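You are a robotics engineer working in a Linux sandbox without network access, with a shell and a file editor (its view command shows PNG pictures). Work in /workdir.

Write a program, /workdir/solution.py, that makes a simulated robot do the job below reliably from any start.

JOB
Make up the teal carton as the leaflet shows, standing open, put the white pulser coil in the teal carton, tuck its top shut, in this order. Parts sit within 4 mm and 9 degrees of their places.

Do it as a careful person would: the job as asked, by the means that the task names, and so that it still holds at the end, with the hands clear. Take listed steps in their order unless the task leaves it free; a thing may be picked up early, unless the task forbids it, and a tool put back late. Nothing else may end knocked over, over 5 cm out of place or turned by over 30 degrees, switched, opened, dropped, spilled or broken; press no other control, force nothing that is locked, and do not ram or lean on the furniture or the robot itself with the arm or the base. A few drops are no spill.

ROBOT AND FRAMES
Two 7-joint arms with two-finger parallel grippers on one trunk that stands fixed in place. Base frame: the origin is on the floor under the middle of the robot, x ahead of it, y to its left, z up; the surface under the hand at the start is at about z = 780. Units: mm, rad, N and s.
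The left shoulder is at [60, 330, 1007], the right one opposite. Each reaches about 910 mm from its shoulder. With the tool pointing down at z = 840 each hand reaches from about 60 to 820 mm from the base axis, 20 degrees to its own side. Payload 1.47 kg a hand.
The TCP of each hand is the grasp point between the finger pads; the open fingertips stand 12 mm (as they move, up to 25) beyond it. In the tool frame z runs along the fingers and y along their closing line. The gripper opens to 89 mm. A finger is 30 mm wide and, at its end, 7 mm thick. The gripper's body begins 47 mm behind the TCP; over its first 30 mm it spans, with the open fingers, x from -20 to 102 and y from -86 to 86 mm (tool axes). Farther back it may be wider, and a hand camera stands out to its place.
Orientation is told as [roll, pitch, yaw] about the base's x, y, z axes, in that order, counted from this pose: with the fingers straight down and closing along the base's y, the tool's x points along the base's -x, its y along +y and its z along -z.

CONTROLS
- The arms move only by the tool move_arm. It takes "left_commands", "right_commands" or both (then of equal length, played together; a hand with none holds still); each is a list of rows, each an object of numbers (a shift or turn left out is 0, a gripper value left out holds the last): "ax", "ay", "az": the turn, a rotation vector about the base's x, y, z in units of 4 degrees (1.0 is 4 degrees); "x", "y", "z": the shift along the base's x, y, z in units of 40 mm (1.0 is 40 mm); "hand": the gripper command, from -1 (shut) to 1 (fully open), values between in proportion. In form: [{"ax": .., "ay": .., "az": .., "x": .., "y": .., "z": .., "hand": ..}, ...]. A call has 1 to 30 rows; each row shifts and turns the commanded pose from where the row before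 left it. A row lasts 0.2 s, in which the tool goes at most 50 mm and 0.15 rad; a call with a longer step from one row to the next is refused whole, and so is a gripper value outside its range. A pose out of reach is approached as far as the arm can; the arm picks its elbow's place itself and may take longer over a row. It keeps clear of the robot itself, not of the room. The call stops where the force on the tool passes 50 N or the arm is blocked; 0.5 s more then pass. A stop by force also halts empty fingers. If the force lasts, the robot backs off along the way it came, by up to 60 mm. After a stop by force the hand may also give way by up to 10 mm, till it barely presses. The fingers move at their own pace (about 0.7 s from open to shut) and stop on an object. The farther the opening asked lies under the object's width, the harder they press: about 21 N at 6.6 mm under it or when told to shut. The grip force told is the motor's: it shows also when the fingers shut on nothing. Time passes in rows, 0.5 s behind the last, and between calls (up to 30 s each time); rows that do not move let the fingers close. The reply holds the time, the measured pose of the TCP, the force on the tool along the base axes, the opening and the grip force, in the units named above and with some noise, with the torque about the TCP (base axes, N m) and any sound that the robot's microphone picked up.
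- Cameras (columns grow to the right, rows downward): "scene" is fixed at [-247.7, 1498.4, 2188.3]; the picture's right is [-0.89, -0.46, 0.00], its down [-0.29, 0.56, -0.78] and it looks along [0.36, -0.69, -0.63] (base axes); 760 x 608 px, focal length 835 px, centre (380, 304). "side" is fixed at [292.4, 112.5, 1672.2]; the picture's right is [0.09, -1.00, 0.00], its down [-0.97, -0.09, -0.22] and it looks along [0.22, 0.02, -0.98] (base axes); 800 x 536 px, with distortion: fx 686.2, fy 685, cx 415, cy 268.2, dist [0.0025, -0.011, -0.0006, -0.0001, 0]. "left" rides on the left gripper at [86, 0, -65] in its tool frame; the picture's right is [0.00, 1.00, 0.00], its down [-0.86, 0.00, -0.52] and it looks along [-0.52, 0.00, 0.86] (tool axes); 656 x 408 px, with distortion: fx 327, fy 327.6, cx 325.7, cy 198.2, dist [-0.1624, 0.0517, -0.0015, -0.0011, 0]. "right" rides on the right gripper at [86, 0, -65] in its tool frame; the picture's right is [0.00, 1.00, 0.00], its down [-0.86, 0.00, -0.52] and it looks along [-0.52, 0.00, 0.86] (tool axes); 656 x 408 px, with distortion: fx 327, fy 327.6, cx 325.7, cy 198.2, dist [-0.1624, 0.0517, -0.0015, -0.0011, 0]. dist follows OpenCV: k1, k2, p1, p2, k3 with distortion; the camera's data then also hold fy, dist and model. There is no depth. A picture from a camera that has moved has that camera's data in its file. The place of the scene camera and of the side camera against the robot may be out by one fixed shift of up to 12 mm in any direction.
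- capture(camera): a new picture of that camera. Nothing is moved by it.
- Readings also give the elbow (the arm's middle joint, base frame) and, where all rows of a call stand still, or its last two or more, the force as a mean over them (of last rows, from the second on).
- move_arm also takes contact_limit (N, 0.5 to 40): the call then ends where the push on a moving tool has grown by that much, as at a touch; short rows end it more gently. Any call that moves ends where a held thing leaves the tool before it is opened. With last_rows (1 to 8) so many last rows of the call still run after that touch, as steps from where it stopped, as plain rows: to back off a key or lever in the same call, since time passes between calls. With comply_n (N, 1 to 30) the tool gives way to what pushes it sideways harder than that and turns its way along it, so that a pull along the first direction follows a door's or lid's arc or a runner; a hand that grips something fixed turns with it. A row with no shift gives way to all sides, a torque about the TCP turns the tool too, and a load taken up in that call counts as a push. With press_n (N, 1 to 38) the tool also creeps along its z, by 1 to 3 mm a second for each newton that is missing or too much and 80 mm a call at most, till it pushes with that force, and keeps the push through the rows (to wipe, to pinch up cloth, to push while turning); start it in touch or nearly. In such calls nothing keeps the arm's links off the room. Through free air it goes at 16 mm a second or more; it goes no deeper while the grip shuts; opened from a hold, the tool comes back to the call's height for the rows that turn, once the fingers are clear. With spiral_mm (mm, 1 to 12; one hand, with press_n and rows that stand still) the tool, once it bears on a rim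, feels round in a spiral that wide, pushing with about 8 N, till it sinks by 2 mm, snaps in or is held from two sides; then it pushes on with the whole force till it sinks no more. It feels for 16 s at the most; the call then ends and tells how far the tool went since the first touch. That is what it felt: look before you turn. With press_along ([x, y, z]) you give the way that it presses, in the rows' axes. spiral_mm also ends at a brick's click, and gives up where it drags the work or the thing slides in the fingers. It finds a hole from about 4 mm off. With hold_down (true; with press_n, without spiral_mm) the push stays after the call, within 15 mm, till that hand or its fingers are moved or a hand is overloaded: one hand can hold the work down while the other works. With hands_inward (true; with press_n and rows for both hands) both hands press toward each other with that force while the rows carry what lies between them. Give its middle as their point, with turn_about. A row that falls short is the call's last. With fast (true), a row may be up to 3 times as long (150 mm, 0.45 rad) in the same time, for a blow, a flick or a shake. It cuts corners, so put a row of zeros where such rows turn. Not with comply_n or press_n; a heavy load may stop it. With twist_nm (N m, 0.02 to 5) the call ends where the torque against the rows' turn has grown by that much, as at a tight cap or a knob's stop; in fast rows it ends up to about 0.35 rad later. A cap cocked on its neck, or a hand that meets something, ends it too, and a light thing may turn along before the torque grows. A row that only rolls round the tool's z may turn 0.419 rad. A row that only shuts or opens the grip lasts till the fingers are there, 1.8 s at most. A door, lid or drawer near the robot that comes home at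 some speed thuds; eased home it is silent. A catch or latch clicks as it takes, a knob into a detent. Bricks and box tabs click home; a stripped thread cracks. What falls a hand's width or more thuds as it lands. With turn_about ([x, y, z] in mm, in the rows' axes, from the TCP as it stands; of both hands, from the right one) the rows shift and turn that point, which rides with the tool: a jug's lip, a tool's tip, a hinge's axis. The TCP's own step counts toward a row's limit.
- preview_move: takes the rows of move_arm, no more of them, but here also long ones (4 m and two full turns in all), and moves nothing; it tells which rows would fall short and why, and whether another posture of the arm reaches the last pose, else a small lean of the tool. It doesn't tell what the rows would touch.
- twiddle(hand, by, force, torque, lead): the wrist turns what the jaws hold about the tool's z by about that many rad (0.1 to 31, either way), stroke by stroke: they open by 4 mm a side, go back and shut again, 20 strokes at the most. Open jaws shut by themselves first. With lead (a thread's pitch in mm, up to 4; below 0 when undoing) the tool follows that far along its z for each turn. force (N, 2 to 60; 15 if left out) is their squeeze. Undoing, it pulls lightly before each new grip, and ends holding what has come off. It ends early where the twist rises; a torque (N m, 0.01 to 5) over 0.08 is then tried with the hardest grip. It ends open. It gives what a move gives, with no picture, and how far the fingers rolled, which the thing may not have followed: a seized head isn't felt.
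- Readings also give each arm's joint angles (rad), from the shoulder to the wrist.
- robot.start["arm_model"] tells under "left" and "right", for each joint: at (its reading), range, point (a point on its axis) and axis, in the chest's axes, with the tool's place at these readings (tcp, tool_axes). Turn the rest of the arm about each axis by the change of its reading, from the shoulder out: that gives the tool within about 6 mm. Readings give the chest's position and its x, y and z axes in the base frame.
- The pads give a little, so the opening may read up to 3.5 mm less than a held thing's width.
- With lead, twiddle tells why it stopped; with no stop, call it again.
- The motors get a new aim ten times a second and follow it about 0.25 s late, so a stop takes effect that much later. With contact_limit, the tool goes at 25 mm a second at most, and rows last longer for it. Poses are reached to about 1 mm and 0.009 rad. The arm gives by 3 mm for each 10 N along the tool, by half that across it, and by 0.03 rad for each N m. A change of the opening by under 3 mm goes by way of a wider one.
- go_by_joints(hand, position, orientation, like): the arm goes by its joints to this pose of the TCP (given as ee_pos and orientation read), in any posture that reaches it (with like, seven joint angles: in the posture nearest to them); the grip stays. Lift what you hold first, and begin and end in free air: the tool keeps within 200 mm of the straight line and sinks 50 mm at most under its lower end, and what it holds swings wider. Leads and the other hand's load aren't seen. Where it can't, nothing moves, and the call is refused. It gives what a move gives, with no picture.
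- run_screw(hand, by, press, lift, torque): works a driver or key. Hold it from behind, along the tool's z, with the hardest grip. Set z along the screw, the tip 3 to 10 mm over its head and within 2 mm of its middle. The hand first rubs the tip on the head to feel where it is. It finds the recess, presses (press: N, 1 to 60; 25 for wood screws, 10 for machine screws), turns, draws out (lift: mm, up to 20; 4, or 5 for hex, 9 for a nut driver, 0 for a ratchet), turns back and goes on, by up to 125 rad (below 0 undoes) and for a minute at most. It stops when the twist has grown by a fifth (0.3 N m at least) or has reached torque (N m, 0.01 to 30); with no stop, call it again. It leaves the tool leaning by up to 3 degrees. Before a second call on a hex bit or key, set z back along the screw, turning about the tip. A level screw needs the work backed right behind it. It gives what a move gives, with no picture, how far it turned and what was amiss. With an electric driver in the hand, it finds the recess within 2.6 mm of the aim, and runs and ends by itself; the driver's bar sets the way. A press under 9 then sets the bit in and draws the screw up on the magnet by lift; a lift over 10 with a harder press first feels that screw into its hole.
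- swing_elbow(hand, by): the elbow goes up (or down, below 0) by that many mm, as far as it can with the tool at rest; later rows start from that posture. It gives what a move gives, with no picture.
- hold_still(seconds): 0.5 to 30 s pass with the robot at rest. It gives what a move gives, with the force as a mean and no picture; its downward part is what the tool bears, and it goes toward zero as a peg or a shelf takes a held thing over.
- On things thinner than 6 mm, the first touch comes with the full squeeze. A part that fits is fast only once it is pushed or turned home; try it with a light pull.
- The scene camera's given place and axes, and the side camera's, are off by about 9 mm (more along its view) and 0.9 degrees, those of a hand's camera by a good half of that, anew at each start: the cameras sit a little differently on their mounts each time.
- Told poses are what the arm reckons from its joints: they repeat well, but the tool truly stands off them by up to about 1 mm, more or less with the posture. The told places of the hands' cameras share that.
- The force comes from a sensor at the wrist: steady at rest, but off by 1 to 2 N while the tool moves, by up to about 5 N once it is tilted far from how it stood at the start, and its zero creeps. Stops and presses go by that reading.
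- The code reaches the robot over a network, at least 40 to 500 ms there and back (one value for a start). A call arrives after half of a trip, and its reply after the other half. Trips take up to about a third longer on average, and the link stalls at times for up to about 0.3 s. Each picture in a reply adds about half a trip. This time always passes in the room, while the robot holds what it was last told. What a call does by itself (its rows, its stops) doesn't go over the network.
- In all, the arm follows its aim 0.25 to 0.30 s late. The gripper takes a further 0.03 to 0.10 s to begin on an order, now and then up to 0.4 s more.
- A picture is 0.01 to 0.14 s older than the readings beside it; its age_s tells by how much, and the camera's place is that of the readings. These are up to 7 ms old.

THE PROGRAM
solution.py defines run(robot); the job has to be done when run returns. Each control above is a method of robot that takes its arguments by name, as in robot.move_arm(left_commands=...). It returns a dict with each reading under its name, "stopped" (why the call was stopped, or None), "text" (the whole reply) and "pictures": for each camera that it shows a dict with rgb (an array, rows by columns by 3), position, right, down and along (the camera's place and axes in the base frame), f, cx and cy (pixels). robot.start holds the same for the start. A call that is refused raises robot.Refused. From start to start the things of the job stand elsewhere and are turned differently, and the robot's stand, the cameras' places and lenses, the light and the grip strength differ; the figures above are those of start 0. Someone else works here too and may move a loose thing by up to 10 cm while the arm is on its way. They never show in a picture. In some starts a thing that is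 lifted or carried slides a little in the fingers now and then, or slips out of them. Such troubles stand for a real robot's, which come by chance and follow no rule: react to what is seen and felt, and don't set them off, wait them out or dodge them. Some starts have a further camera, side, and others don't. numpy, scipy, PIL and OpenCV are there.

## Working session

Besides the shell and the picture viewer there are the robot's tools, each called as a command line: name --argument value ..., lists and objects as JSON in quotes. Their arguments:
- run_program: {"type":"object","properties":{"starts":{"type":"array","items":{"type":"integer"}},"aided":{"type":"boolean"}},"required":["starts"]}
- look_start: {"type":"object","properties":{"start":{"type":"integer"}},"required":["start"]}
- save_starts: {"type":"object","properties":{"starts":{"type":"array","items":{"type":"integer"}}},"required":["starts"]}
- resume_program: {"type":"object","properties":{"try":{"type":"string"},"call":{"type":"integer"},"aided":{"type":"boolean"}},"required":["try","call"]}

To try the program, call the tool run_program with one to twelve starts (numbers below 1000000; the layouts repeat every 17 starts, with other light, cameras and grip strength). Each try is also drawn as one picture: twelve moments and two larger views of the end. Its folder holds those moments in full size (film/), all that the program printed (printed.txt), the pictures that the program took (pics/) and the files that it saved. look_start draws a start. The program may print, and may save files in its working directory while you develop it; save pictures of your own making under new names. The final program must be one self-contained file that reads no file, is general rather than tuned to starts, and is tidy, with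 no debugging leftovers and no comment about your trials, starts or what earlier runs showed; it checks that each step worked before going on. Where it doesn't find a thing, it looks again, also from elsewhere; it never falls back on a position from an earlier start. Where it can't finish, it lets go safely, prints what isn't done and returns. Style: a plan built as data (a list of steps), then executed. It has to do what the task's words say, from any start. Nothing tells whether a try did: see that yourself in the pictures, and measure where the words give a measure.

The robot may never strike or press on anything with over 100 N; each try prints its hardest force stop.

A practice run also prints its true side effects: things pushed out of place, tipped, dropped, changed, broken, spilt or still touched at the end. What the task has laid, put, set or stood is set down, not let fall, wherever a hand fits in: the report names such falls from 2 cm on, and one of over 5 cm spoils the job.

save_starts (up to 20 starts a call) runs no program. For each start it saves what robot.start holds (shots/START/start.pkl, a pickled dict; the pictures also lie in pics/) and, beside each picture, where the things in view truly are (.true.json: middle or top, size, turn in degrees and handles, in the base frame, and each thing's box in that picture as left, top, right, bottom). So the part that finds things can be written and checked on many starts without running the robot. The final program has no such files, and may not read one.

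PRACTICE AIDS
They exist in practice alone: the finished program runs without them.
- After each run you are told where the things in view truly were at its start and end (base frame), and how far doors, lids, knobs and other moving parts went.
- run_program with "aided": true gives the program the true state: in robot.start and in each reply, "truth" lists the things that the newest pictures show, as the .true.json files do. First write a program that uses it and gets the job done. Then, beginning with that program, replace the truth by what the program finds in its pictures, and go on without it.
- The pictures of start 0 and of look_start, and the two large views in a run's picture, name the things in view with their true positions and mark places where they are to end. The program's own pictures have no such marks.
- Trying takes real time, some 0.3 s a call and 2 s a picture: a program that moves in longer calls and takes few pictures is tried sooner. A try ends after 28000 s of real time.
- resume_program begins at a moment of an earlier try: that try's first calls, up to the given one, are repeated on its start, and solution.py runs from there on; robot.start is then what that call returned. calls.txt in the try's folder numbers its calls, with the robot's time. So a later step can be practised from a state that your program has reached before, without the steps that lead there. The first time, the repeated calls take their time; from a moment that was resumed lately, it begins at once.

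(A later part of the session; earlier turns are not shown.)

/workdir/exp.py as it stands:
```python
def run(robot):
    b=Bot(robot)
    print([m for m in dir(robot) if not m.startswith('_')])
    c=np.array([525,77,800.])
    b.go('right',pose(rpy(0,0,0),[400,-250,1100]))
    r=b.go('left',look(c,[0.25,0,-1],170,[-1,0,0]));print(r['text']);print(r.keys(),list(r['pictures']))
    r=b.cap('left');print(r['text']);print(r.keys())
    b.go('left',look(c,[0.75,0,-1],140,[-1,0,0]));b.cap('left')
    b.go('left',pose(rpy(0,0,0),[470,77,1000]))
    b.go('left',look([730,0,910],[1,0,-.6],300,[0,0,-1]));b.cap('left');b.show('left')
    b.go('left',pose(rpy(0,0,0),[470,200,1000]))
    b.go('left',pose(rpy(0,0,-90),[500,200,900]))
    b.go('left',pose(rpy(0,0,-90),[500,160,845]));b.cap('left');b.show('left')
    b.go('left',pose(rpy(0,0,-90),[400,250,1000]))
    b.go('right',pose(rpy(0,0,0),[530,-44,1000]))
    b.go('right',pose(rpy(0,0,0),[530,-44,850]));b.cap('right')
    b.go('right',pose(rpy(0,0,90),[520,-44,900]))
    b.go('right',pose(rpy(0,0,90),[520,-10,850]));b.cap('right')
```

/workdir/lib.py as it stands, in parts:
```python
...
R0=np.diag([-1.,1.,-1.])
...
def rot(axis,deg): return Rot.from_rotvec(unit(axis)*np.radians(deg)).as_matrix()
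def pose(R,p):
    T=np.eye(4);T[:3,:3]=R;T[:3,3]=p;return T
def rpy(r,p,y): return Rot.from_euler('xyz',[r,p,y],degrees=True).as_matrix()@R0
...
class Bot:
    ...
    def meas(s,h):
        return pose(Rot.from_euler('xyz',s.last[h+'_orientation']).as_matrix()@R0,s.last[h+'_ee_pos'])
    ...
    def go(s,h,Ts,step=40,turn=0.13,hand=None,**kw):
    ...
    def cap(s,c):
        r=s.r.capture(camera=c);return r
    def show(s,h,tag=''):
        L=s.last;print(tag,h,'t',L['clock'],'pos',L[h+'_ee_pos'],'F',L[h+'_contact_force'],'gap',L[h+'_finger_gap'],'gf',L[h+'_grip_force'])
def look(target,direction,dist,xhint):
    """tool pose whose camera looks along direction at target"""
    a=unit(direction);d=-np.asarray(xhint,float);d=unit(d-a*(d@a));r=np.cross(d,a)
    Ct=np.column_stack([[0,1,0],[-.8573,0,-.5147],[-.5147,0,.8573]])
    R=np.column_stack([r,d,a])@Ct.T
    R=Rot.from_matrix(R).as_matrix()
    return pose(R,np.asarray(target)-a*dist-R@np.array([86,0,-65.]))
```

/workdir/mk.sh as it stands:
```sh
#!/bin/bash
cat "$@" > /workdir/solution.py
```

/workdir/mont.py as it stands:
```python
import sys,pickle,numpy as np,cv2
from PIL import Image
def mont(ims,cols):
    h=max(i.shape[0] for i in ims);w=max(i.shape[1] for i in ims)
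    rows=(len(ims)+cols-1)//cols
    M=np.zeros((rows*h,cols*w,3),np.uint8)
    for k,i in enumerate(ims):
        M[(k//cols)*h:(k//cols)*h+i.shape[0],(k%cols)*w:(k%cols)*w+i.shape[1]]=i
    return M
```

run_program --starts '[1]' --aided true

```text
start 1: the program ran to its end; ended at 25 s after 19 calls; force stops 0; side effects: none; picture: runs/002_start1/film.png
truly, at the start (base frame, mm): white pulser coil middle [534.0, -44.0, 790.0], turned 138.0 degrees; teal carton top [547.0, 56.0, 819.0], turned -180.0 degrees; top tuck middle [503.0, 149.0, 802.0], turned to 0.0 degrees (shut 90.0, open 0.0); top lid middle [503.0, 121.0, 802.0], turned to 0.0 degrees (shut 90.0, open 0.0); carton panel middle [503.0, 76.0, 802.0], turned to 6.0 degrees (shut 0.0, open 90.0); side panel middle [503.0, 76.0, 799.0], turned to 6.0 degrees (shut 0.0, open 90.0); bottom label-side dust flap middle [502.0, 44.0, 799.0], turned to -0.0 degrees (shut 90.0, open 0.0); top far-side dust flap middle [546.0, 109.0, 800.0], turned to 0.0 degrees (shut 90.0, open 0.0); carton panel middle [547.0, 77.0, 800.0], turned to 6.0 degrees (shut 0.0, open 90.0); blank rest middle [528.0, 77.0, 789.0], turned -90.0 degrees; back box flap middle [565.0, -344.0, 915.0], turned to -18.0 degrees (shut 90.0, open -18.0); bottom far-side dust flap middle [549.0, 44.0, 799.0], turned to 0.0 degrees (shut 90.0, open 0.0); bottom lid middle [547.0, 32.0, 796.0], turned to -0.0 degrees (shut 90.0, open 0.0); bottom tuck middle [548.0, 5.0, 796.0], turned to -0.0 degrees (shut 90.0, open 0.0); left box flap middle [456.0, -430.0, 912.0], turned to -18.0 degrees (shut 90.0, open -18.0); sealed carton middle [495.0, -383.0, 850.0], turned 0.0 degrees
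truly, at the end (base frame, mm): teal carton middle [547.0, 77.0, 796.0], turned -180.0 degrees; white pulser coil middle [580.0, -98.0, 790.0], turned 138.0 degrees; teal carton top [547.0, 56.0, 819.0], turned -180.0 degrees; bottom tuck middle [548.0, 5.0, 796.0], turned to -0.0 degrees (shut 90.0, open 0.0); bottom lid middle [547.0, 32.0, 796.0], turned to -0.0 degrees (shut 90.0, open 0.0); bottom far-side dust flap middle [549.0, 44.0, 799.0], turned to 0.0 degrees (shut 90.0, open 0.0); bottom label-side dust flap middle [502.0, 44.0, 799.0], turned to -0.0 degrees (shut 90.0, open 0.0); carton panel middle [503.0, 76.0, 802.0], turned to 6.0 degrees (shut 0.0, open 90.0); carton panel middle [547.0, 77.0, 800.0], turned to 6.0 degrees (shut 0.0, open 90.0); side panel middle [503.0, 76.0, 799.0], turned to 6.0 degrees (shut 0.0, open 90.0); blank rest middle [528.0, 77.0, 789.0], turned -90.0 degrees; top far-side dust flap middle [546.0, 109.0, 800.0], turned to 0.0 degrees (shut 90.0, open 0.0); top lid middle [503.0, 121.0, 802.0], turned to 0.0 degrees (shut 90.0, open 0.0); top tuck middle [503.0, 149.0, 802.0], turned to 0.0 degrees (shut 90.0, open 0.0); carton leaflet middle [733.0, -79.0, 913.0], turned -88.0 degrees; back box flap middle [566.0, -342.0, 915.0], turned to -19.3 degrees (shut 90.0, open -18.0)
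truly, parts that move: top tuck turns from 90 (shut) to 0 (open) degrees: 0 at the start, 0 to 0 on the way, 0 at the end; top lid turns from 90 (shut) to 0 (open) degrees: 0 at the start, 0 to 0 on the way, 0 at the end; carton panel turns from 0 (shut) to 90 (open) degrees: 6 at the start, 6 to 6 on the way, 6 at the end; side panel turns from 0 (shut) to 90 (open) degrees: 6 at the start, 6 to 6 on the way, 6 at the end; bottom label-side dust flap turns from 90 (shut) to 0 (open) degrees: -0 at the start, -0 to -0 on the way, -0 at the end; top far-side dust flap turns from 90 (shut) to 0 (open) degrees: 0 at the start, 0 to 0 on the way, 0 at the end; carton panel turns from 0 (shut) to 90 (open) degrees: 6 at the start, 6 to 6 on the way, 6 at the end; back box flap turns from 90 (shut) to -18 (open) degrees: -18 at the start, -19.3 to -18 on the way, -19.3 at the end
 1099.9]
right_orientation: [0.0, 0.0, -0.002]
right_contact_force: [0.0, -0.2, 0.1]
right_moment: [0.03, 0.01, -0.01]
right_finger_gap: 88.7
right_grip_force: 0.1
right_joint angles: [0.969, -0.524, -0.539, 2.066, -0.26, 1.538, -2.641]
right_elbow: [20.9, -434.0, 1283.0]
left joints allow a turn about the tool's z of: [0.175, -6.283]
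chest position: [0.2, 0.1, 1006.8]
chest axes: [[1.0, -0.0001, 0.0], [0.0001, 1.0, 0.0], [0.0, 0.0, 1.0]]
dict_keys(['stopped', 'text', 'clock', 'left_ee_pos', 'left_orientation', 'left_contact_force', 'left_moment', 'left_finger_gap', 'left_grip_force', 'left_joint angles', 'left_elbow', 'right_ee_pos', 'right_orientation', 'right_contact_force', 'right_moment', 'right_finger_gap', 'right_grip_force', 'right_joint angles', 'right_elbow', "left joints allow a turn about the tool's z of", 'chest position', 'chest axes', 'truth', 'pictures']) []
taken
dict_keys(['stopped', 'text', 'taken', 'truth', 'pictures'])
 left t 8.4 pos [578.4, -0.3, 1047.6] F [-0.4, -0.9, -0.3] gap 88.7 gf 0.1
off left 27.5 ap: 88.7
right_grip_force: 0.0
right_joint angles: [0.969, -0.525, -0.539, 2.066, -0.26, 1.538, -2.641]
right_elbow: [20.9, -434.0, 1283.0]
left joints allow a turn about the tool's z of: [0.0, -6.109]
chest position: [0.2, 0.1, 1006.8]
chest axes: [[1.0, 0.0, 0.0], [0.0, 1.0, 0.0], [0.0, 0.0, 1.0]]
off left 28.3 7
right_grip_force: 0.0
right_joint angles: [0.969, -0.525, -0.539, 2.066, -0.26, 1.538, -2.641]
right_elbow: [20.9, -434.0, 1283.0]
left joints allow a turn about the tool's z of: [0.0, -6.109]
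chest position: [0.2, 0.2, 1006.8]
chest axes: [[1.0, 0.0, 0.0], [0.0, 1.0, -0.0001], [0.0, 0.0001, 1.0]]
 left t 14.3 pos [491.0, 160.5, 871.8] F [0.3, 0.2, 0.4] gap 88.7 gf 0.0
off left 27.9 : 88.7
right_grip_force: 0.1
right_joint angles: [0.969, -0.525, -0.539, 2.066, -0.26, 1.538, -2.641]
right_elbow: [20.9, -434.0, 1283.0]
left joints allow a turn about the tool's z of: [0.349, -6.283]
chest position: [0.2, 0.1, 1006.8]
chest axes: [[1.0, 0.0, 0.0], [0.0, 1.0, 0.0], [0.0, 0.0, 1.0]]
off right 11.5 f reach, approached as far as the arm can: row 11 (row 11: joint 7 at its end (1 is at the shoulder); short by 3.0 mm and 0.105 rad)
right joints allow a turn about the tool's z of: [6.109, 0.0]
chest position: [0.2, 0.1, 1006.8]
chest axes: [[1.0, -0.0001, 0.0], [0.0001, 1.0, 0.0], [0.0, 0.0, 1.0]]
STOP right stopped in row 2 (right hand): the arm was blocked (forearm on something outside); the commanded pose is now the measured one
```

```bash
cd /workdir; ls runs/002_start1 runs/002_start1/pics runs/002_start1/film; cat runs/002_start1/calls.txt | cut -c1-200; head -40 runs/002_start1/printed.txt | cut -c1-600
```

```text
runs/002_start1:
calls.txt
film
film.png
pics
printed.txt
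solution.py

runs/002_start1/film:
00_0s.png
01_0s.png
02_5s.png
03_5s.png
04_10s.png
05_10s.png
06_16s.png
07_16s.png
08_23s.png
09_23s.png
10_25s.png
11_25s.png

runs/002_start1/pics:
000_left.json
000_left.png
000_right.json
000_right.png
000_scene.json
000_scene.png
000_side.json
000_side.png
003_left.json
003_left.png
006_left.json
006_left.png
009_left.json
009_left.png
014_left.json
014_left.png
019_right.json
019_right.png
023_right.json
023_right.png
1 1.4 s move_arm
2 3.8 s move_arm
3 3.9 s capture
4 5.4 s move_arm
5 5.5 s capture
6 6.9 s move_arm
7 8.4 s move_arm
8 8.5 s capture
9 10.4 s move_arm
10 13.3 s move_arm
11 14.3 s move_arm
12 14.4 s capture
13 16.3 s move_arm
14 18.5 s move_arm
15 20.0 s move_arm
16 20.1 s capture
17 23.1 s move_arm
18 25.1 s move_arm
19 25.1 s capture
['Refused', 'start']
clock: 3.8
left_ee_pos: [547.0, 77.3, 877.6]
left_orientation: [0.004, 0.299, 0.0]
left_contact_force: [0.5, 0.7, -0.5]
left_moment: [-0.08, 0.06, 0.01]
left_finger_gap: 88.7
left_grip_force: 0.1
left_joint angles: [0.833, 0.635, -0.546, 1.475, 0.41, 1.421, -2.937]
left_elbow: [222.1, 192.9, 1215.9]
right_ee_pos: [400.5, -249.9, 1099.9]
right_orientation: [0.0, 0.0, -0.002]
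right_contact_force: [0.0, -0.2, 0.1]
right_moment: [0.03, 0.01, -0.01]
right_finger_gap: 88.7
right_grip_force: 0.1
right_joint angles: [0.969, -0.524, -0.539, 2.066, -0.26, 1.538, -2.641]
right_elbow: [20.9, -434.0, 1283.0]
left joints allow a turn about the tool's z of: [0.175, -6.283]
chest position: [0.2, 0.1, 1006.8]
chest axes: [[1.0, -0.0001, 0.0], [0.0001, 1.0, 0.0], [0.0, 0.0, 1.0]]
dict_keys(['stopped', 'text', 'clock', 'left_ee_pos', 'left_orientation', 'left_contact_force', 'left_moment', 'left_finger_gap', 'left_grip_force', 'left_joint angles', 'left_elbow', 'right_ee_pos', 'right_orientation', 'right_contact_force', 'right_moment', 'right_finger_gap', 'right_grip_force', 'right_joint angles', 'right_elbow', "left joints allow a turn about the tool's z of", 'chest position', 'chest axes', 'truth', 'pictures']) []
taken
dict_keys(['stopped', 'text', 'taken', 'truth', 'pictures'])
 left t 8.4 pos [578.4, -0.3, 1047.6] F [-0.4, -0.9, -0.3] gap 88.7 gf 0.1
off left 27.5 ap: 88.7
right_grip_force: 0.0
right_joint angles: [0.969, -0.525, -0.539, 2.066, -0.26, 1.538, -2.641]
right_elbow: [20.9, -434.0, 1283.0]
left joints allow a turn about the tool's z of: [0.0, -6.109]
chest position: [0.2, 0.1, 1006.8]
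chest axes: [[1.0, 0.0, 0.0], [0.0, 1.0, 0.0], [0.0, 0.0, 1.0]]
off left 28.3 7
right_grip_force: 0.0
right_joint angles: [0.969, -0.525, -0.539, 2.066, -0.26, 1.538, -2.641]
right_elbow: [20.9, -434.0, 1283.0]
left joints allow a turn about the tool's z of: [0.0, -6.109]
chest position: [0.2, 0.2, 1006.8]
chest axes: [[1.0, 0.0, 0.0], [0.0, 1.0, -0.0001], [0.0, 0.0001, 1.0]]
 left t 14.3 pos [491.0, 160.5, 871.8] F [0.3, 0.2, 0.4] gap 88.7 gf 0.0
```

View /workdir/runs/002_start1/film.png

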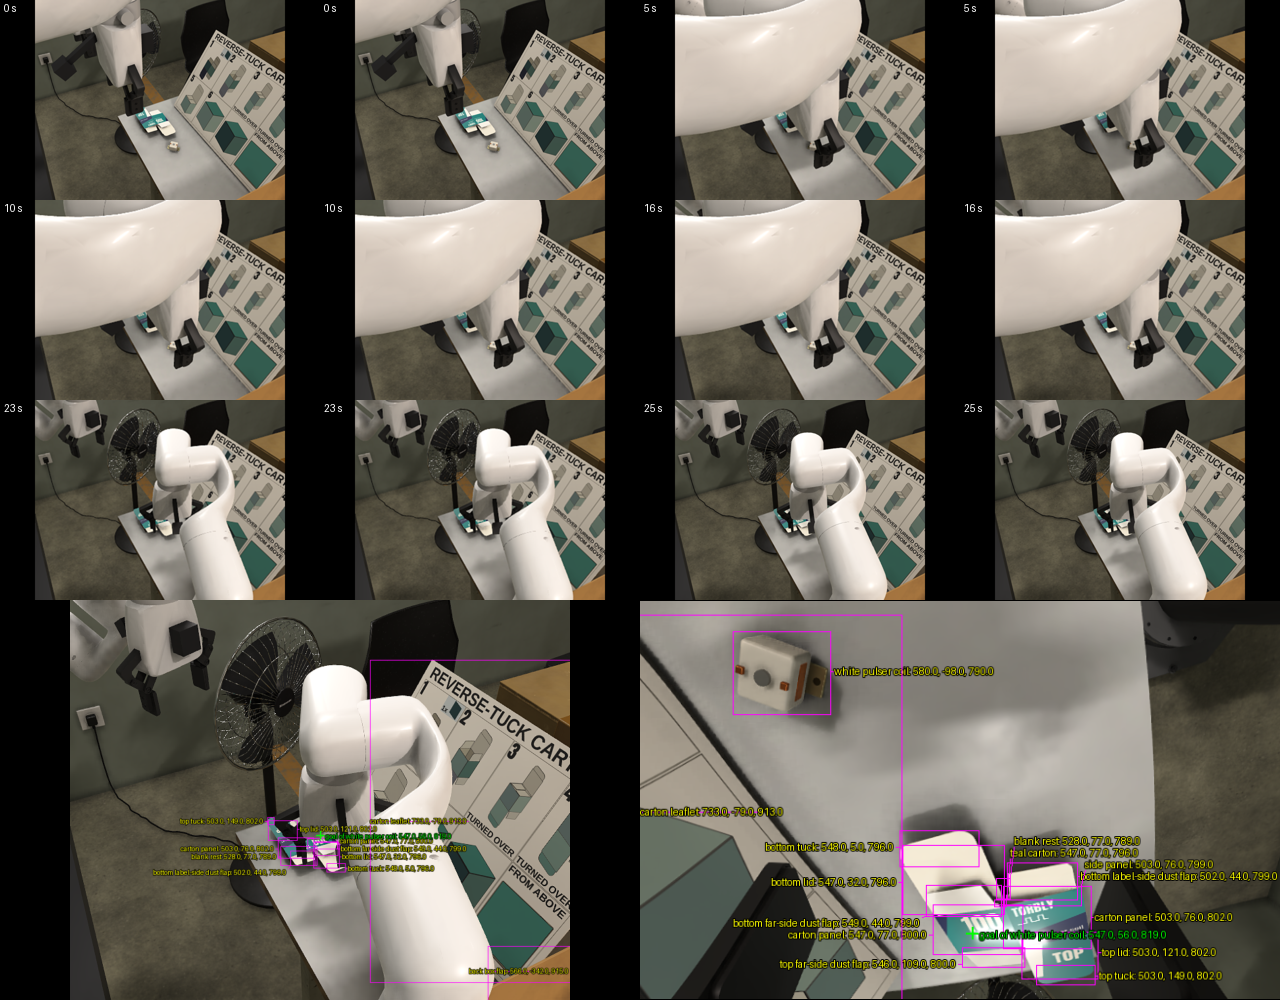

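```bash
cd /workdir; cat > pv.py <<'E'
#!/usr/bin/env python3
import sys,glob,os
from mont import *
# pv.py run scale cols names...
run=sorted(glob.glob(f'runs/{sys.argv[1]}*'))[-1];sc=float(sys.argv[2]);cols=int(sys.argv[3])
fs=[]
for n in sys.argv[4:]: fs+=sorted(glob.glob(f'{run}/pics/{n}*.png')) or sorted(glob.glob(f'{run}/{n}*.png'))
if len(sys.argv)==4: fs=[f for f in sorted(glob.glob(f'{run}/pics/*.png')) if '/000_' not in f]
ims=[]
for f in fs:
    im=cv2.resize(np.array(Image.open(f).convert('RGB')),None,fx=sc,fy=sc,interpolation=cv2.INTER_CUBIC if sc>1 else cv2.INTER_AREA)
    cv2.putText(im,os.path.basename(f)[:-4],(4,14),0,.45,(255,255,0),1);ims.append(im)
Image.fromarray(mont(ims,cols)).save('v/a.png');print(len(ims))
E
chmod +x pv.py; ./pv.py 002 1.2 2 003 006 009 014 019 023
```

```text
6
```

View /workdir/v/a.png

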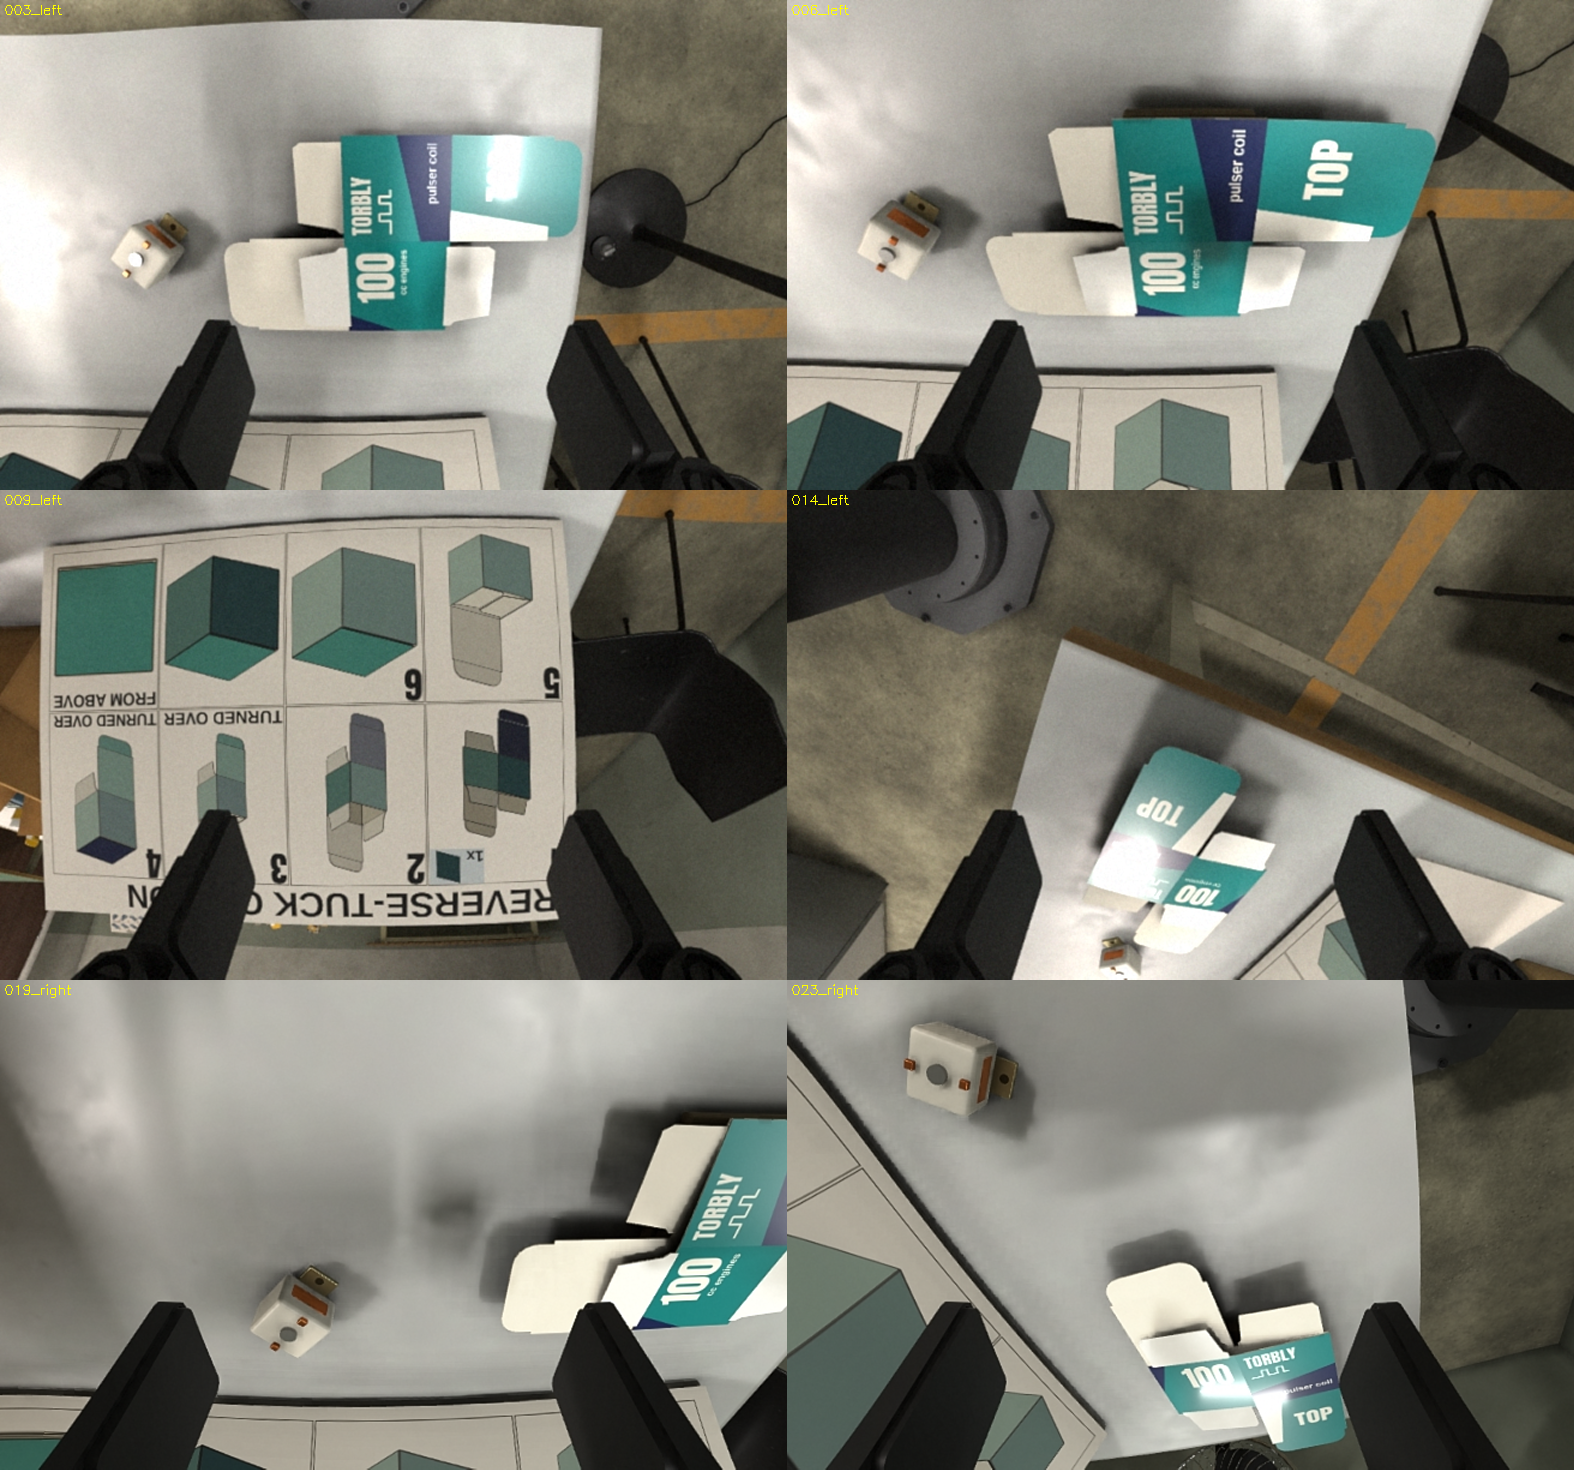

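```bash
cd /workdir
cat > kin.py <<'E'
import numpy as np
from scipy.spatial.transform import Rotation as Rot
class Kin:
    def __init__(s,start,h):
        m=start['arm_model'][h];c=np.array(start['chest position'])
        s.at=np.array(m['at']);s.lim=np.array(m['range']);s.p=np.array(m['point'])+c
        s.a=np.array(m['axis']);s.a/=np.linalg.norm(s.a,axis=1)[:,None]
        s.tcp=np.array(m['tcp'])+c;s.R=Rot.from_matrix(np.array(m['tool_axes']).T).as_matrix()
        s.K=[np.array([[0,-z,y],[z,0,-x],[-y,x,0]]) for x,y,z in s.a]
    def fk(s,q):
        R=np.eye(3);t=np.zeros(3);P=[];A=[]
        for i in range(7):
            P.append(R@s.p[i]+t);A.append(R@s.a[i])
            d=q[i]-s.at[i];K=s.K[i];Q=np.eye(3)+np.sin(d)*K+(1-np.cos(d))*K@K
            t=t+R@(s.p[i]-Q@s.p[i]);R=R@Q
        T=np.eye(4);T[:3,:3]=R@s.R;T[:3,3]=R@s.tcp+t
        return T,np.array(P),np.array(A)
    def ik(s,T,q0,it=60,qn=None):
        q=np.array(q0,float)
        for k in range(it):
            F,P,A=s.fk(q)
            e=np.r_[(T[:3,3]-F[:3,3])/300,Rot.from_matrix(T[:3,:3]@F[:3,:3].T).as_rotvec()]
            J=np.r_[np.cross(A,F[:3,3]-P).T/300,A.T]
            Ji=J.T@np.linalg.inv(J@J.T+1e-4*np.eye(6))
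            dq=Ji@e
            if qn is not None and k<it-8: dq+=0.3*(np.eye(7)-Ji@J)@(qn-q)
            elif np.abs(e).max()<1e-4:break
            dq*=min(1,0.4/max(np.abs(dq).max(),1e-9))
            q=np.clip(q+dq,s.lim[:,0],s.lim[:,1])
        return q,np.abs(e).max()
    def margin(s,q): return np.minimum(q-s.lim[:,0],s.lim[:,1]-q).min()
    def sols(s,T,n=30,seed=0):
        g=np.random.default_rng(seed);out=[]
        for i in range(n):
            q,e=s.ik(T,g.uniform(s.lim[:,0],s.lim[:,1])*.7+[0,0,0,.4,0,0,0],qn=np.array([0,0,0,1.5,0,.8,0.]))
            if e<1e-3 and all(np.abs(q-o).max()>.25 for o in out):out.append(q)
        return sorted(out,key=lambda q:-s.margin(q))
E
python3 -c "
from kin import *; from lib import *; import pickle
np.set_printoptions(precision=2,suppress=True,linewidth=150)
s=pickle.load(open('shots/1/start.pkl','rb'))
K={h:Kin(s,h) for h in ('left','right')}
print(K['left'].fk([0.833, 0.635, -0.546, 1.475, 0.41, 1.421, -2.937]))
for h in K:
  print(h,K[h].fk(np.zeros(7)))
  for y in (0,90,180,-90):
    print(h,y)
    for q in K[h].sols(pose(rpy(0,0,y),[525,77,830]))[:3]: print('   ',q,K[h].fk(q)[1][3],round(K[h].margin(q),2))
"

```

```text
(array([[ -0.96,   0.  ,  -0.29, 546.65],
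       [  0.  ,   1.  ,   0.  ,  77.07],
       [  0.29,   0.  ,  -0.96, 877.62],
       [  0.  ,   0.  ,   0.  ,   1.  ]]), array([[  60.2 ,  330.1 , 1006.8 ],
       [  60.2 ,  330.1 , 1006.8 ],
       [ 177.13,  201.54, 1242.67],
       [ 221.61,  193.16, 1216.06],
       [ 547.93,   91.62, 1135.48],
       [ 547.93,   91.62, 1135.48],
       [ 590.58,   76.46, 1020.84]]), array([[ 0.  ,  0.  , -1.  ],
       [ 0.74,  0.67,  0.  ],
       [-0.4 ,  0.44, -0.81],
       [ 0.35,  0.88,  0.31],
       [-0.88,  0.2 ,  0.43],
       [ 0.2 ,  0.98, -0.06],
       [ 0.29, -0.  ,  0.96]]))
left (array([[  -1.  ,   -0.  ,   -0.  ,  -40.84],
       [   0.  ,   -1.  ,   -0.  ,  330.  ],
       [  -0.  ,   -0.  ,    1.  , 1889.05],
       [   0.  ,    0.  ,    0.  ,    1.  ]]), array([[  60.2 ,  330.1 , 1006.8 ],
       [  60.2 ,  330.1 , 1006.8 ],
       [  60.19,  330.12, 1299.78],
       [ 112.7 ,  330.14, 1299.78],
       [  35.19,  330.1 , 1642.24],
       [  35.19,  330.1 , 1642.24],
       [ -40.85,  330.07, 1739.25]]), array([[ 0.,  0., -1.],
       [-0.,  1.,  0.],
       [ 0., -0., -1.],
       [-0.,  1., -0.],
       [ 0., -0., -1.],
       [-0.,  1.,  0.],
       [ 0.,  0., -1.]]))
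left 0
    [-0.1   0.45  0.65  1.97 -0.36  0.84 -2.39] [ 228.29  314.52 1251.95] 0.66
    [ 2.54 -1.05 -1.74  1.89 -1.11  1.27 -1.96] [ 303.11  432.67 1144.9 ] 0.51
    [ 0.12  1.03  0.85  1.16  2.4  -1.26  0.93] [ 322.45  259.12 1128.39] 0.4
left 90
    [ 0.16  0.39  0.36  1.97 -0.19  0.81 -0.94] [ 212.49  286.39 1258.77] 1.18
    [-1.64 -0.77  1.97  1.92  0.84  1.05 -1.62] [ 123.97  115.23 1202.65] 1.09
    [ 2.56 -0.97 -1.8   1.9  -1.03  1.2  -0.42] [ 295.56  422.83 1163.66] 0.49
left 180
    [ 0.38  0.37  0.12  1.98 -0.06  0.8   0.54] [ 201.3   266.25 1260.98] 1.18
    [-1.59 -0.89  1.86  1.91  0.96  1.14 -0.11] [ 115.     94.68 1180.5 ] 1.14
    [ 0.01  1.17  1.17  1.19  2.1  -1.38 -2.07] [ 337.32  279.29 1102.81] 0.28
left -90
    [-1.56 -0.99  1.78  1.9   1.05  1.22  1.41] [ 108.6    78.61 1158.47] 1.04
    [ 0.6   0.37 -0.11  1.98  0.06  0.8   2.03] [ 190.9   247.26 1261.06] 1.02
    [ 0.79  0.97 -0.64  1.14 -2.59 -1.2  -1.4 ] [ 268.71  163.4  1138.44] 0.46
right (array([[  -1.  ,    0.  ,   -0.  ,  -41.03],
       [  -0.  ,   -1.  ,   -0.  , -329.86],
       [  -0.  ,   -0.  ,    1.  , 1889.12],
       [   0.  ,    0.  ,    0.  ,    1.  ]]), array([[  60.2 , -329.9 , 1006.8 ],
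       [  60.2 , -329.9 , 1006.8 ],
       [  60.16, -329.87, 1299.83],
       [ 112.65, -329.89, 1299.83],
       [  35.1 , -329.91, 1642.3 ],
       [  35.1 , -329.91, 1642.3 ],
       [ -41.02, -329.92, 1739.32]]), array([[ 0.,  0.,  1.],
       [ 0.,  1.,  0.],
       [-0.,  0.,  1.],
       [-0.,  1.,  0.],
       [-0., -0.,  1.],
       [-0.,  1.,  0.],
       [-0., -0.,  1.]]))
right 0
    [ 0.29  0.72  0.57  1.53 -0.43  1.02 -2.17] [ 269.9  -238.38 1197.23] 0.88
    [-1.71 -0.95  2.1   1.49  0.85  1.19 -2.88] [ 139.98  -84.47 1155.19] 0.17
    [ 3.04 -1.21 -1.78  1.46 -1.19  1.42 -1.85] [ 342.   -306.71 1099.88] 0.01
right 90
    [-1.61 -1.17  1.82  1.47  1.14  1.39  1.72] [ 121.95  -56.84 1108.02] 0.85
    [ 0.85  0.65 -0.16  1.54  0.12  0.96  2.22] [ 210.76 -172.42 1209.65] 0.84
right 180
    [ 0.65  0.64  0.09  1.54 -0.07  0.96  0.76] [ 230.66 -195.24 1210.33] 1.42
    [-1.63 -1.11  1.89  1.47  1.07  1.33  0.18] [ 125.58  -63.08 1121.5 ] 0.91
right -90
    [ 0.46  0.67  0.34  1.54 -0.25  0.98 -0.7 ] [ 250.26 -217.04 1206.19] 1.39
    [-1.66 -1.04  1.98  1.48  0.97  1.27 -1.36] [ 131.4   -72.07 1137.48] 0.99
    [ 3.05 -1.16 -1.83  1.47 -1.13  1.38 -0.29] [ 338.05 -303.94 1110.43] 0.0
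```

```bash
cd /workdir; cat >> lib.py <<'E'
def tipz(gap): return 12+np.sqrt(55**2-(gap/2-9)**2)-42.04
def jgo(b,h,T,like=None):
    o=Rot.from_matrix(T[:3,:3]@R0.T).as_euler('xyz')
    kw=dict(like=[float(x) for x in like]) if like is not None else {}
    b.last=b.r.go_by_joints(hand=h,position=[float(x) for x in T[:3,3]],orientation=[float(x) for x in o],**kw)
    if b.last['stopped']:print('JSTOP',b.last['stopped'])
    b.cmd[h]=T.copy() if np.linalg.norm(b.meas(h)[:3,3]-T[:3,3])<3 else b.meas(h)
    return b.last
SHORT={'carton panel':'P','side panel':'S','top lid':'TL','top tuck':'TT','bottom lid':'BL','bottom tuck':'BT','bottom label-side dust flap':'BD2','bottom far-side dust flap':'BD1','top label-side dust flap':'TD2','top far-side dust flap':'TD1'}
def tr(r,tag=''):
    T=r.get('truth') or []
    o=' '.join(f"{SHORT[t['name']]}={t['now']}" for t in sorted(T,key=lambda t:t['name']) if t['name'] in SHORT)
    o+=' '+' '.join(f"{t['name'][:5]}{t.get('centre') or t.get('top')}y{t.get('yaw')}t{t.get('tilt')}" for t in T if t['name'] in('teal carton','blank rest','white pulser coil'))
    print(tag,o)
E
cat > exp.py <<'E'
def run(robot):
    b=Bot(robot)
    c=np.array([525,77,800.])
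    jgo(b,'right',pose(rpy(0,0,-90),[450,-200,1000]),[0.46,0.67,0.34,1.54,-0.25,0.98,-0.7])
    b.go('left',look([525,77,797],[1,0,-.1],170,[0,0,-1]));r=b.cap('left');print(r['truth'])
    b.go('left',pose(rpy(0,0,0),[380,250,1000]))
    jgo(b,'left',look([525,77,825],[.15,-1,-.35],230,[0,0,1]),[0.16,0.39,0.36,1.97,-0.19,0.81,0.5]);tr(b.cap('left'))
    print(b.last['left_joint angles'])
    R=rot([0,1,0],-8)@rpy(0,0,-90)
    ny=R[:,1]*np.sign(R[0,1])
    def P(x,z,gap=88.8): # near fingertip inner edge
        return pose(R,np.array([x,77,z])+ny*gap/2-R[:,2]*tipz(gap))
    b.go('right',[P(477,900),P(477,820)])
    b.go('right',P(477,793),step=10);tr(b.cap('left'));b.show('right')
    for x in (480,481,482,483):
        b.go('right',P(x,793),step=1);tr(b.cap('side'));b.show('right')
    for th in (25,35,50,70,90):
        t=np.radians(th)
        b.go('right',P(525-44*np.cos(t)+1,797+44*np.sin(min(t,.9))-10),step=2);tr(b.cap('left'),th);b.show('right')
    b.go('right',P(470,821),step=5);tr(b.cap('left'),'rel');b.show('right')
    robot.hold_still(seconds=10);tr(b.cap('left'),'rel')
E
./mk.sh lib.py exp.py
```

```text
(no output)
```

run_program --starts '[1]' --aided true

```text
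start 1: the program ran to its end; ended at 42 s after 31 calls; force stops 0; side effects: none; picture: runs/003_start1/film.png
truly, at the start (base frame, mm): white pulser coil middle [534.0, -44.0, 790.0], turned 138.0 degrees; teal carton top [547.0, 56.0, 819.0], turned -180.0 degrees; top tuck middle [503.0, 149.0, 802.0], turned to 0.0 degrees (shut 90.0, open 0.0); top lid middle [503.0, 121.0, 802.0], turned to 0.0 degrees (shut 90.0, open 0.0); carton panel middle [503.0, 76.0, 802.0], turned to 6.0 degrees (shut 0.0, open 90.0); side panel middle [503.0, 76.0, 799.0], turned to 6.0 degrees (shut 0.0, open 90.0); bottom label-side dust flap middle [502.0, 44.0, 799.0], turned to -0.0 degrees (shut 90.0, open 0.0); top far-side dust flap middle [546.0, 109.0, 800.0], turned to 0.0 degrees (shut 90.0, open 0.0); carton panel middle [547.0, 77.0, 800.0], turned to 6.0 degrees (shut 0.0, open 90.0); blank rest middle [528.0, 77.0, 789.0], turned -90.0 degrees; back box flap middle [565.0, -344.0, 915.0], turned to -18.0 degrees (shut 90.0, open -18.0); bottom far-side dust flap middle [549.0, 44.0, 799.0], turned to 0.0 degrees (shut 90.0, open 0.0); bottom lid middle [547.0, 32.0, 796.0], turned to -0.0 degrees (shut 90.0, open 0.0); bottom tuck middle [548.0, 5.0, 796.0], turned to -0.0 degrees (shut 90.0, open 0.0); left box flap middle [456.0, -430.0, 912.0], turned to -18.0 degrees (shut 90.0, open -18.0); sealed carton middle [495.0, -383.0, 850.0], turned 0.0 degrees
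truly, at the end (base frame, mm): teal carton middle [550.0, 77.0, 796.0], turned -180.0 degrees; white pulser coil middle [534.0, -44.0, 790.0], turned 138.0 degrees; teal carton top [550.0, 56.0, 819.0], turned -180.0 degrees; carton panel middle [506.0, 77.0, 802.0], turned to 6.0 degrees (shut 0.0, open 90.0); side panel middle [506.0, 77.0, 799.0], turned to 6.0 degrees (shut 0.0, open 90.0); bottom label-side dust flap middle [505.0, 44.0, 799.0], turned to -0.0 degrees (shut 90.0, open 0.0); carton panel middle [550.0, 77.0, 799.0], turned to 6.0 degrees (shut 0.0, open 90.0); blank rest middle [528.0, 77.0, 789.0], turned -90.0 degrees; top lid middle [506.0, 121.0, 802.0], turned to 0.0 degrees (shut 90.0, open 0.0); top far-side dust flap middle [549.0, 109.0, 800.0], turned to 0.0 degrees (shut 90.0, open 0.0); bottom far-side dust flap middle [551.0, 44.0, 799.0], turned to 0.0 degrees (shut 90.0, open 0.0); top tuck middle [506.0, 149.0, 802.0], turned to 0.0 degrees (shut 90.0, open 0.0); bottom lid middle [550.0, 32.0, 796.0], turned to -0.0 degrees (shut 90.0, open 0.0); bottom tuck middle [550.0, 5.0, 796.0], turned to -0.0 degrees (shut 90.0, open 0.0); carton leaflet middle [733.0, -79.0, 913.0], turned -88.0 degrees; back box flap middle [565.0, -344.0, 915.0], turned to -18.0 degrees (shut 90.0, open -18.0)
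truly, parts that move: top tuck turns from 90 (shut) to 0 (open) degrees: 0 at the start, 0 to 0 on the way, 0 at the end; top lid turns from 90 (shut) to 0 (open) degrees: 0 at the start, 0 to 0 on the way, 0 at the end; carton panel turns from 0 (shut) to 90 (open) degrees: 6 at the start, 6 to 6 on the way, 6 at the end; side panel turns from 0 (shut) to 90 (open) degrees: 6 at the start, 6 to 6 on the way, 6 at the end; bottom label-side dust flap turns from 90 (shut) to 0 (open) degrees: -0 at the start, -0 to -0 on the way, -0 at the end; top far-side dust flap turns from 90 (shut) to 0 (open) degrees: 0 at the start, 0 to 0 on the way, 0 at the end; carton panel turns from 0 (shut) to 90 (open) degrees: 6 at the start, 6 to 6 on the way, 6 at the end; back box flap turns from 90 (shut) to -18 (open) degrees: -18 at the start, -18 to -18 on the way, -18 at the end
f 0.1
 BD1=0.0 BD2=-0.0 BL=-0.0 BT=-0.0 P=6.0 P=6.0 S=6.0 TD1=0.0 TL=0.0 TT=0.0 white[534.0, -44.0, 790.0]y138.0t0 teal [547.0, 56.0, 819.0]y-180.0tNone blank[528.0, 77.0, 789.0]y-90.0t0
 right t 15.8 pos [523.6, 76.9, 811.1] F [0.1, -0.1, 0.1] gap 88.7 gf 0.0
 BD1=0.0 BD2=-0.0 BL=-0.0 BT=-0.0 P=6.0 P=6.0 S=6.0 TD1=0.0 TL=0.0 TT=0.0 white[534.0, -44.0, 790.0]y138.0t0 teal [547.0, 56.0, 819.0]y-180.0tNone blank[528.0, 77.0, 789.0]y-90.0t0
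 right t 16.7 pos [524.3, 76.7, 811.3] F [0.0, -0.3, 0.3] gap 88.7 gf 0.0
 BD1=0.0 BD2=-0.0 BL=-0.0 BT=-0.0 P=6.0 P=6.0 S=6.0 TD1=0.0 TL=0.0 TT=0.0 white[534.0, -44.0, 790.0]y138.0t0 teal [547.0, 56.0, 819.0]y-180.0tNone blank[528.0, 77.0, 789.0]y-90.0t0
 right t 17.7 pos [525.7, 76.8, 811.0] F [0.1, -0.1, 0.1] gap 88.7 gf 0.2
25 BD1=0.0 BD2=-0.0 BL=-0.0 BT=-0.0 P=6.0 P=6.0 S=6.0 TD1=0.0 TL=0.0 TT=0.0 white[534.0, -44.0, 790.0]y138.0t0 teal [550.0, 56.0, 819.0]y-180.0tNone blank[528.0, 77.0, 789.0]y-90.0t0
 right t 19.8 pos [527.9, 76.7, 824.1] F [0.3, -0.2, 0.0] gap 88.7 gf 0.1
35 BD1=0.0 BD2=-0.0 BL=-0.0 BT=-0.0 P=6.0 P=6.0 S=6.0 TD1=0.0 TL=0.0 TT=0.0 white[534.0, -44.0, 790.0]y138.0t0 teal [550.0, 56.0, 819.0]y-180.0tNone blank[528.0, 77.0, 789.0]y-90.0t0
 right t 21.4 pos [532.3, 77.1, 830.7] F [0.1, -0.2, 0.2] gap 88.7 gf 0.1
50 BD1=0.0 BD2=-0.0 BL=-0.0 BT=-0.0 P=6.0 P=6.0 S=6.0 TD1=0.0 TL=0.0 TT=0.0 white[534.0, -44.0, 790.0]y138.0t0 teal [550.0, 56.0, 819.0]y-180.0tNone blank[528.0, 77.0, 789.0]y-90.0t0
 right t 23.3 pos [540.9, 77.0, 839.6] F [0.1, -0.1, 0.1] gap 88.7 gf 0.0
70 BD1=0.0 BD2=-0.0 BL=-0.0 BT=-0.0 P=6.0 P=6.0 S=6.0 TD1=0.0 TL=0.0 TT=0.0 white[534.0, -44.0, 790.0]y138.0t0 teal [550.0, 56.0, 819.0]y-180.0tNone blank[528.0, 77.0, 789.0]y-90.0t0
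 right t 25.4 pos [553.6, 76.4, 839.4] F [-0.1, -0.3, 0.2] gap 88.7 gf 0.0
90 BD1=0.0 BD2=-0.0 BL=-0.0 BT=-0.0 P=6.0 P=6.0 S=6.0 TD1=0.0 TL=0.0 TT=0.0 white[534.0, -44.0, 790.0]y138.0t0 teal [550.0, 56.0, 819.0]y-180.0tNone blank[528.0, 77.0, 789.0]y-90.0t0
 right t 27.8 pos [568.4, 76.6, 839.4] F [0.1, -0.2, -0.1] gap 88.7 gf 0.2
rel BD1=0.0 BD2=-0.0 BL=-0.0 BT=-0.0 P=6.0 P=6.0 S=6.0 TD1=0.0 TL=0.0 TT=0.0 white[534.0, -44.0, 790.0]y138.0t0 teal [550.0, 56.0, 819.0]y-180.0tNone blank[528.0, 77.0, 789.0]y-90.0t0
 right t 30.9 pos [511.9, 77.0, 840.0] F [0.2, -0.1, 0.0] gap 88.7 gf 0.0
rel BD1=0.0 BD2=-0.0 BL=-0.0 BT=-0.0 P=6.0 P=6.0 S=6.0 TD1=0.0 TL=0.0 TT=0.0 white[534.0, -44.0, 790.0]y138.0t0 teal [550.0, 56.0, 819.0]y-180.0tNone blank[528.0, 77.0, 789.0]y-90.0t0
```

```bash
cd /workdir; ls runs/003*/pics/*.png | xargs -n1 basename | tr '\n' ' '; python3 - <<'E'
from mont import *
import glob
fs=[f for f in sorted(glob.glob('runs/003_start1/pics/*left.png')) if '/000_' not in f]
ims=[np.array(Image.open(f).convert('RGB')) for f in fs]
a=cv2.resize(ims[0][110:290,130:530][::-1,::-1],None,fx=2,fy=2,interpolation=cv2.INTER_CUBIC)
o=[a]+[cv2.resize(i[40:290,160:500],None,fx=2.2,fy=2.2,interpolation=cv2.INTER_CUBIC) for i in (ims[1],ims[2],ims[3])]
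Image.fromarray(mont(o,2)).save('v/a.png')
E
head -1 runs/003*/printed.txt | cut -c1-1500
```

```text
000_left.png 000_right.png 000_scene.png 000_side.png 003_left.png 007_left.png 011_left.png 013_side.png 015_side.png 017_side.png 020_side.png 022_left.png 024_left.png 027_left.png 029_left.png 031_left.png 034_left.png 037_left.png [{'name': 'white pulser coil', 'centre': [534.0, -44.0, 790.0], 'size': [38.0, 24.0, 20.0], 'yaw': 138.0, 'tilt': 0, 'foot_top_z': [780.0, 800.0]}, {'name': 'teal carton', 'top': [547.0, 56.0, 819.0], 'size': [42.0, 42.0], 'yaw': -180.0}, {'name': 'carton panel', 'centre': [503.0, 76.0, 802.0], 'moves': 'turns', 'axis': [0.01, -1.0, 0.0], 'pivot': [481.0, 54.0, 801.0], 'now': 6.0, 'shut_open': [0.0, 90.0]}, {'name': 'side panel', 'centre': [503.0, 76.0, 799.0], 'handles': [[486.0, 76.0, 801.0]], 'moves': 'turns', 'axis': [-0.01, 1.0, 0.0], 'pivot': [525.0, 54.0, 797.0], 'now': 6.0, 'shut_open': [0.0, 90.0]}, {'name': 'bottom label-side dust flap', 'centre': [502.0, 44.0, 799.0], 'handles': [[503.0, 38.0, 799.0]], 'moves': 'turns', 'axis': [-0.99, -0.01, 0.1], 'pivot': [503.0, 55.0, 799.0], 'now': -0.0, 'shut_open': [90.0, 0.0]}, {'name': 'top label-side dust flap', 'centre': [504.0, 109.0, 798.0], 'handles': [[503.0, 115.0, 799.0]], 'moves': 'turns', 'axis': [0.99, 0.01, -0.1], 'pivot': [503.0, 98.0, 799.0], 'now': -0.0, 'shut_open': [90.0, 0.0]}, {'name': 'top lid', 'centre': [503.0, 121.0, 802.0], 'handles': [[503.0, 133.0, 801.0]], 'moves': 'turns', 'axis': [-1.0, -0.01, 0.0], 'pivot': [503.0, 99.0, 801.0], 'now': 0.0, 'shut_open': [90.0, 0.0]}, {'name': 'blank rest', 'centre': [528.0, 77.0, 789.0], 'size': [44.0, 86.0, 19.0], 'yaw': -90.0, 'tilt': 0, 'foot_top_z': [780.0, 799.0]}, {'name': 'top tuck', 'centre': [503.0, 149.0, 802.0],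 'handles': [[503.0, 152.0, 801.0]], 'm
```

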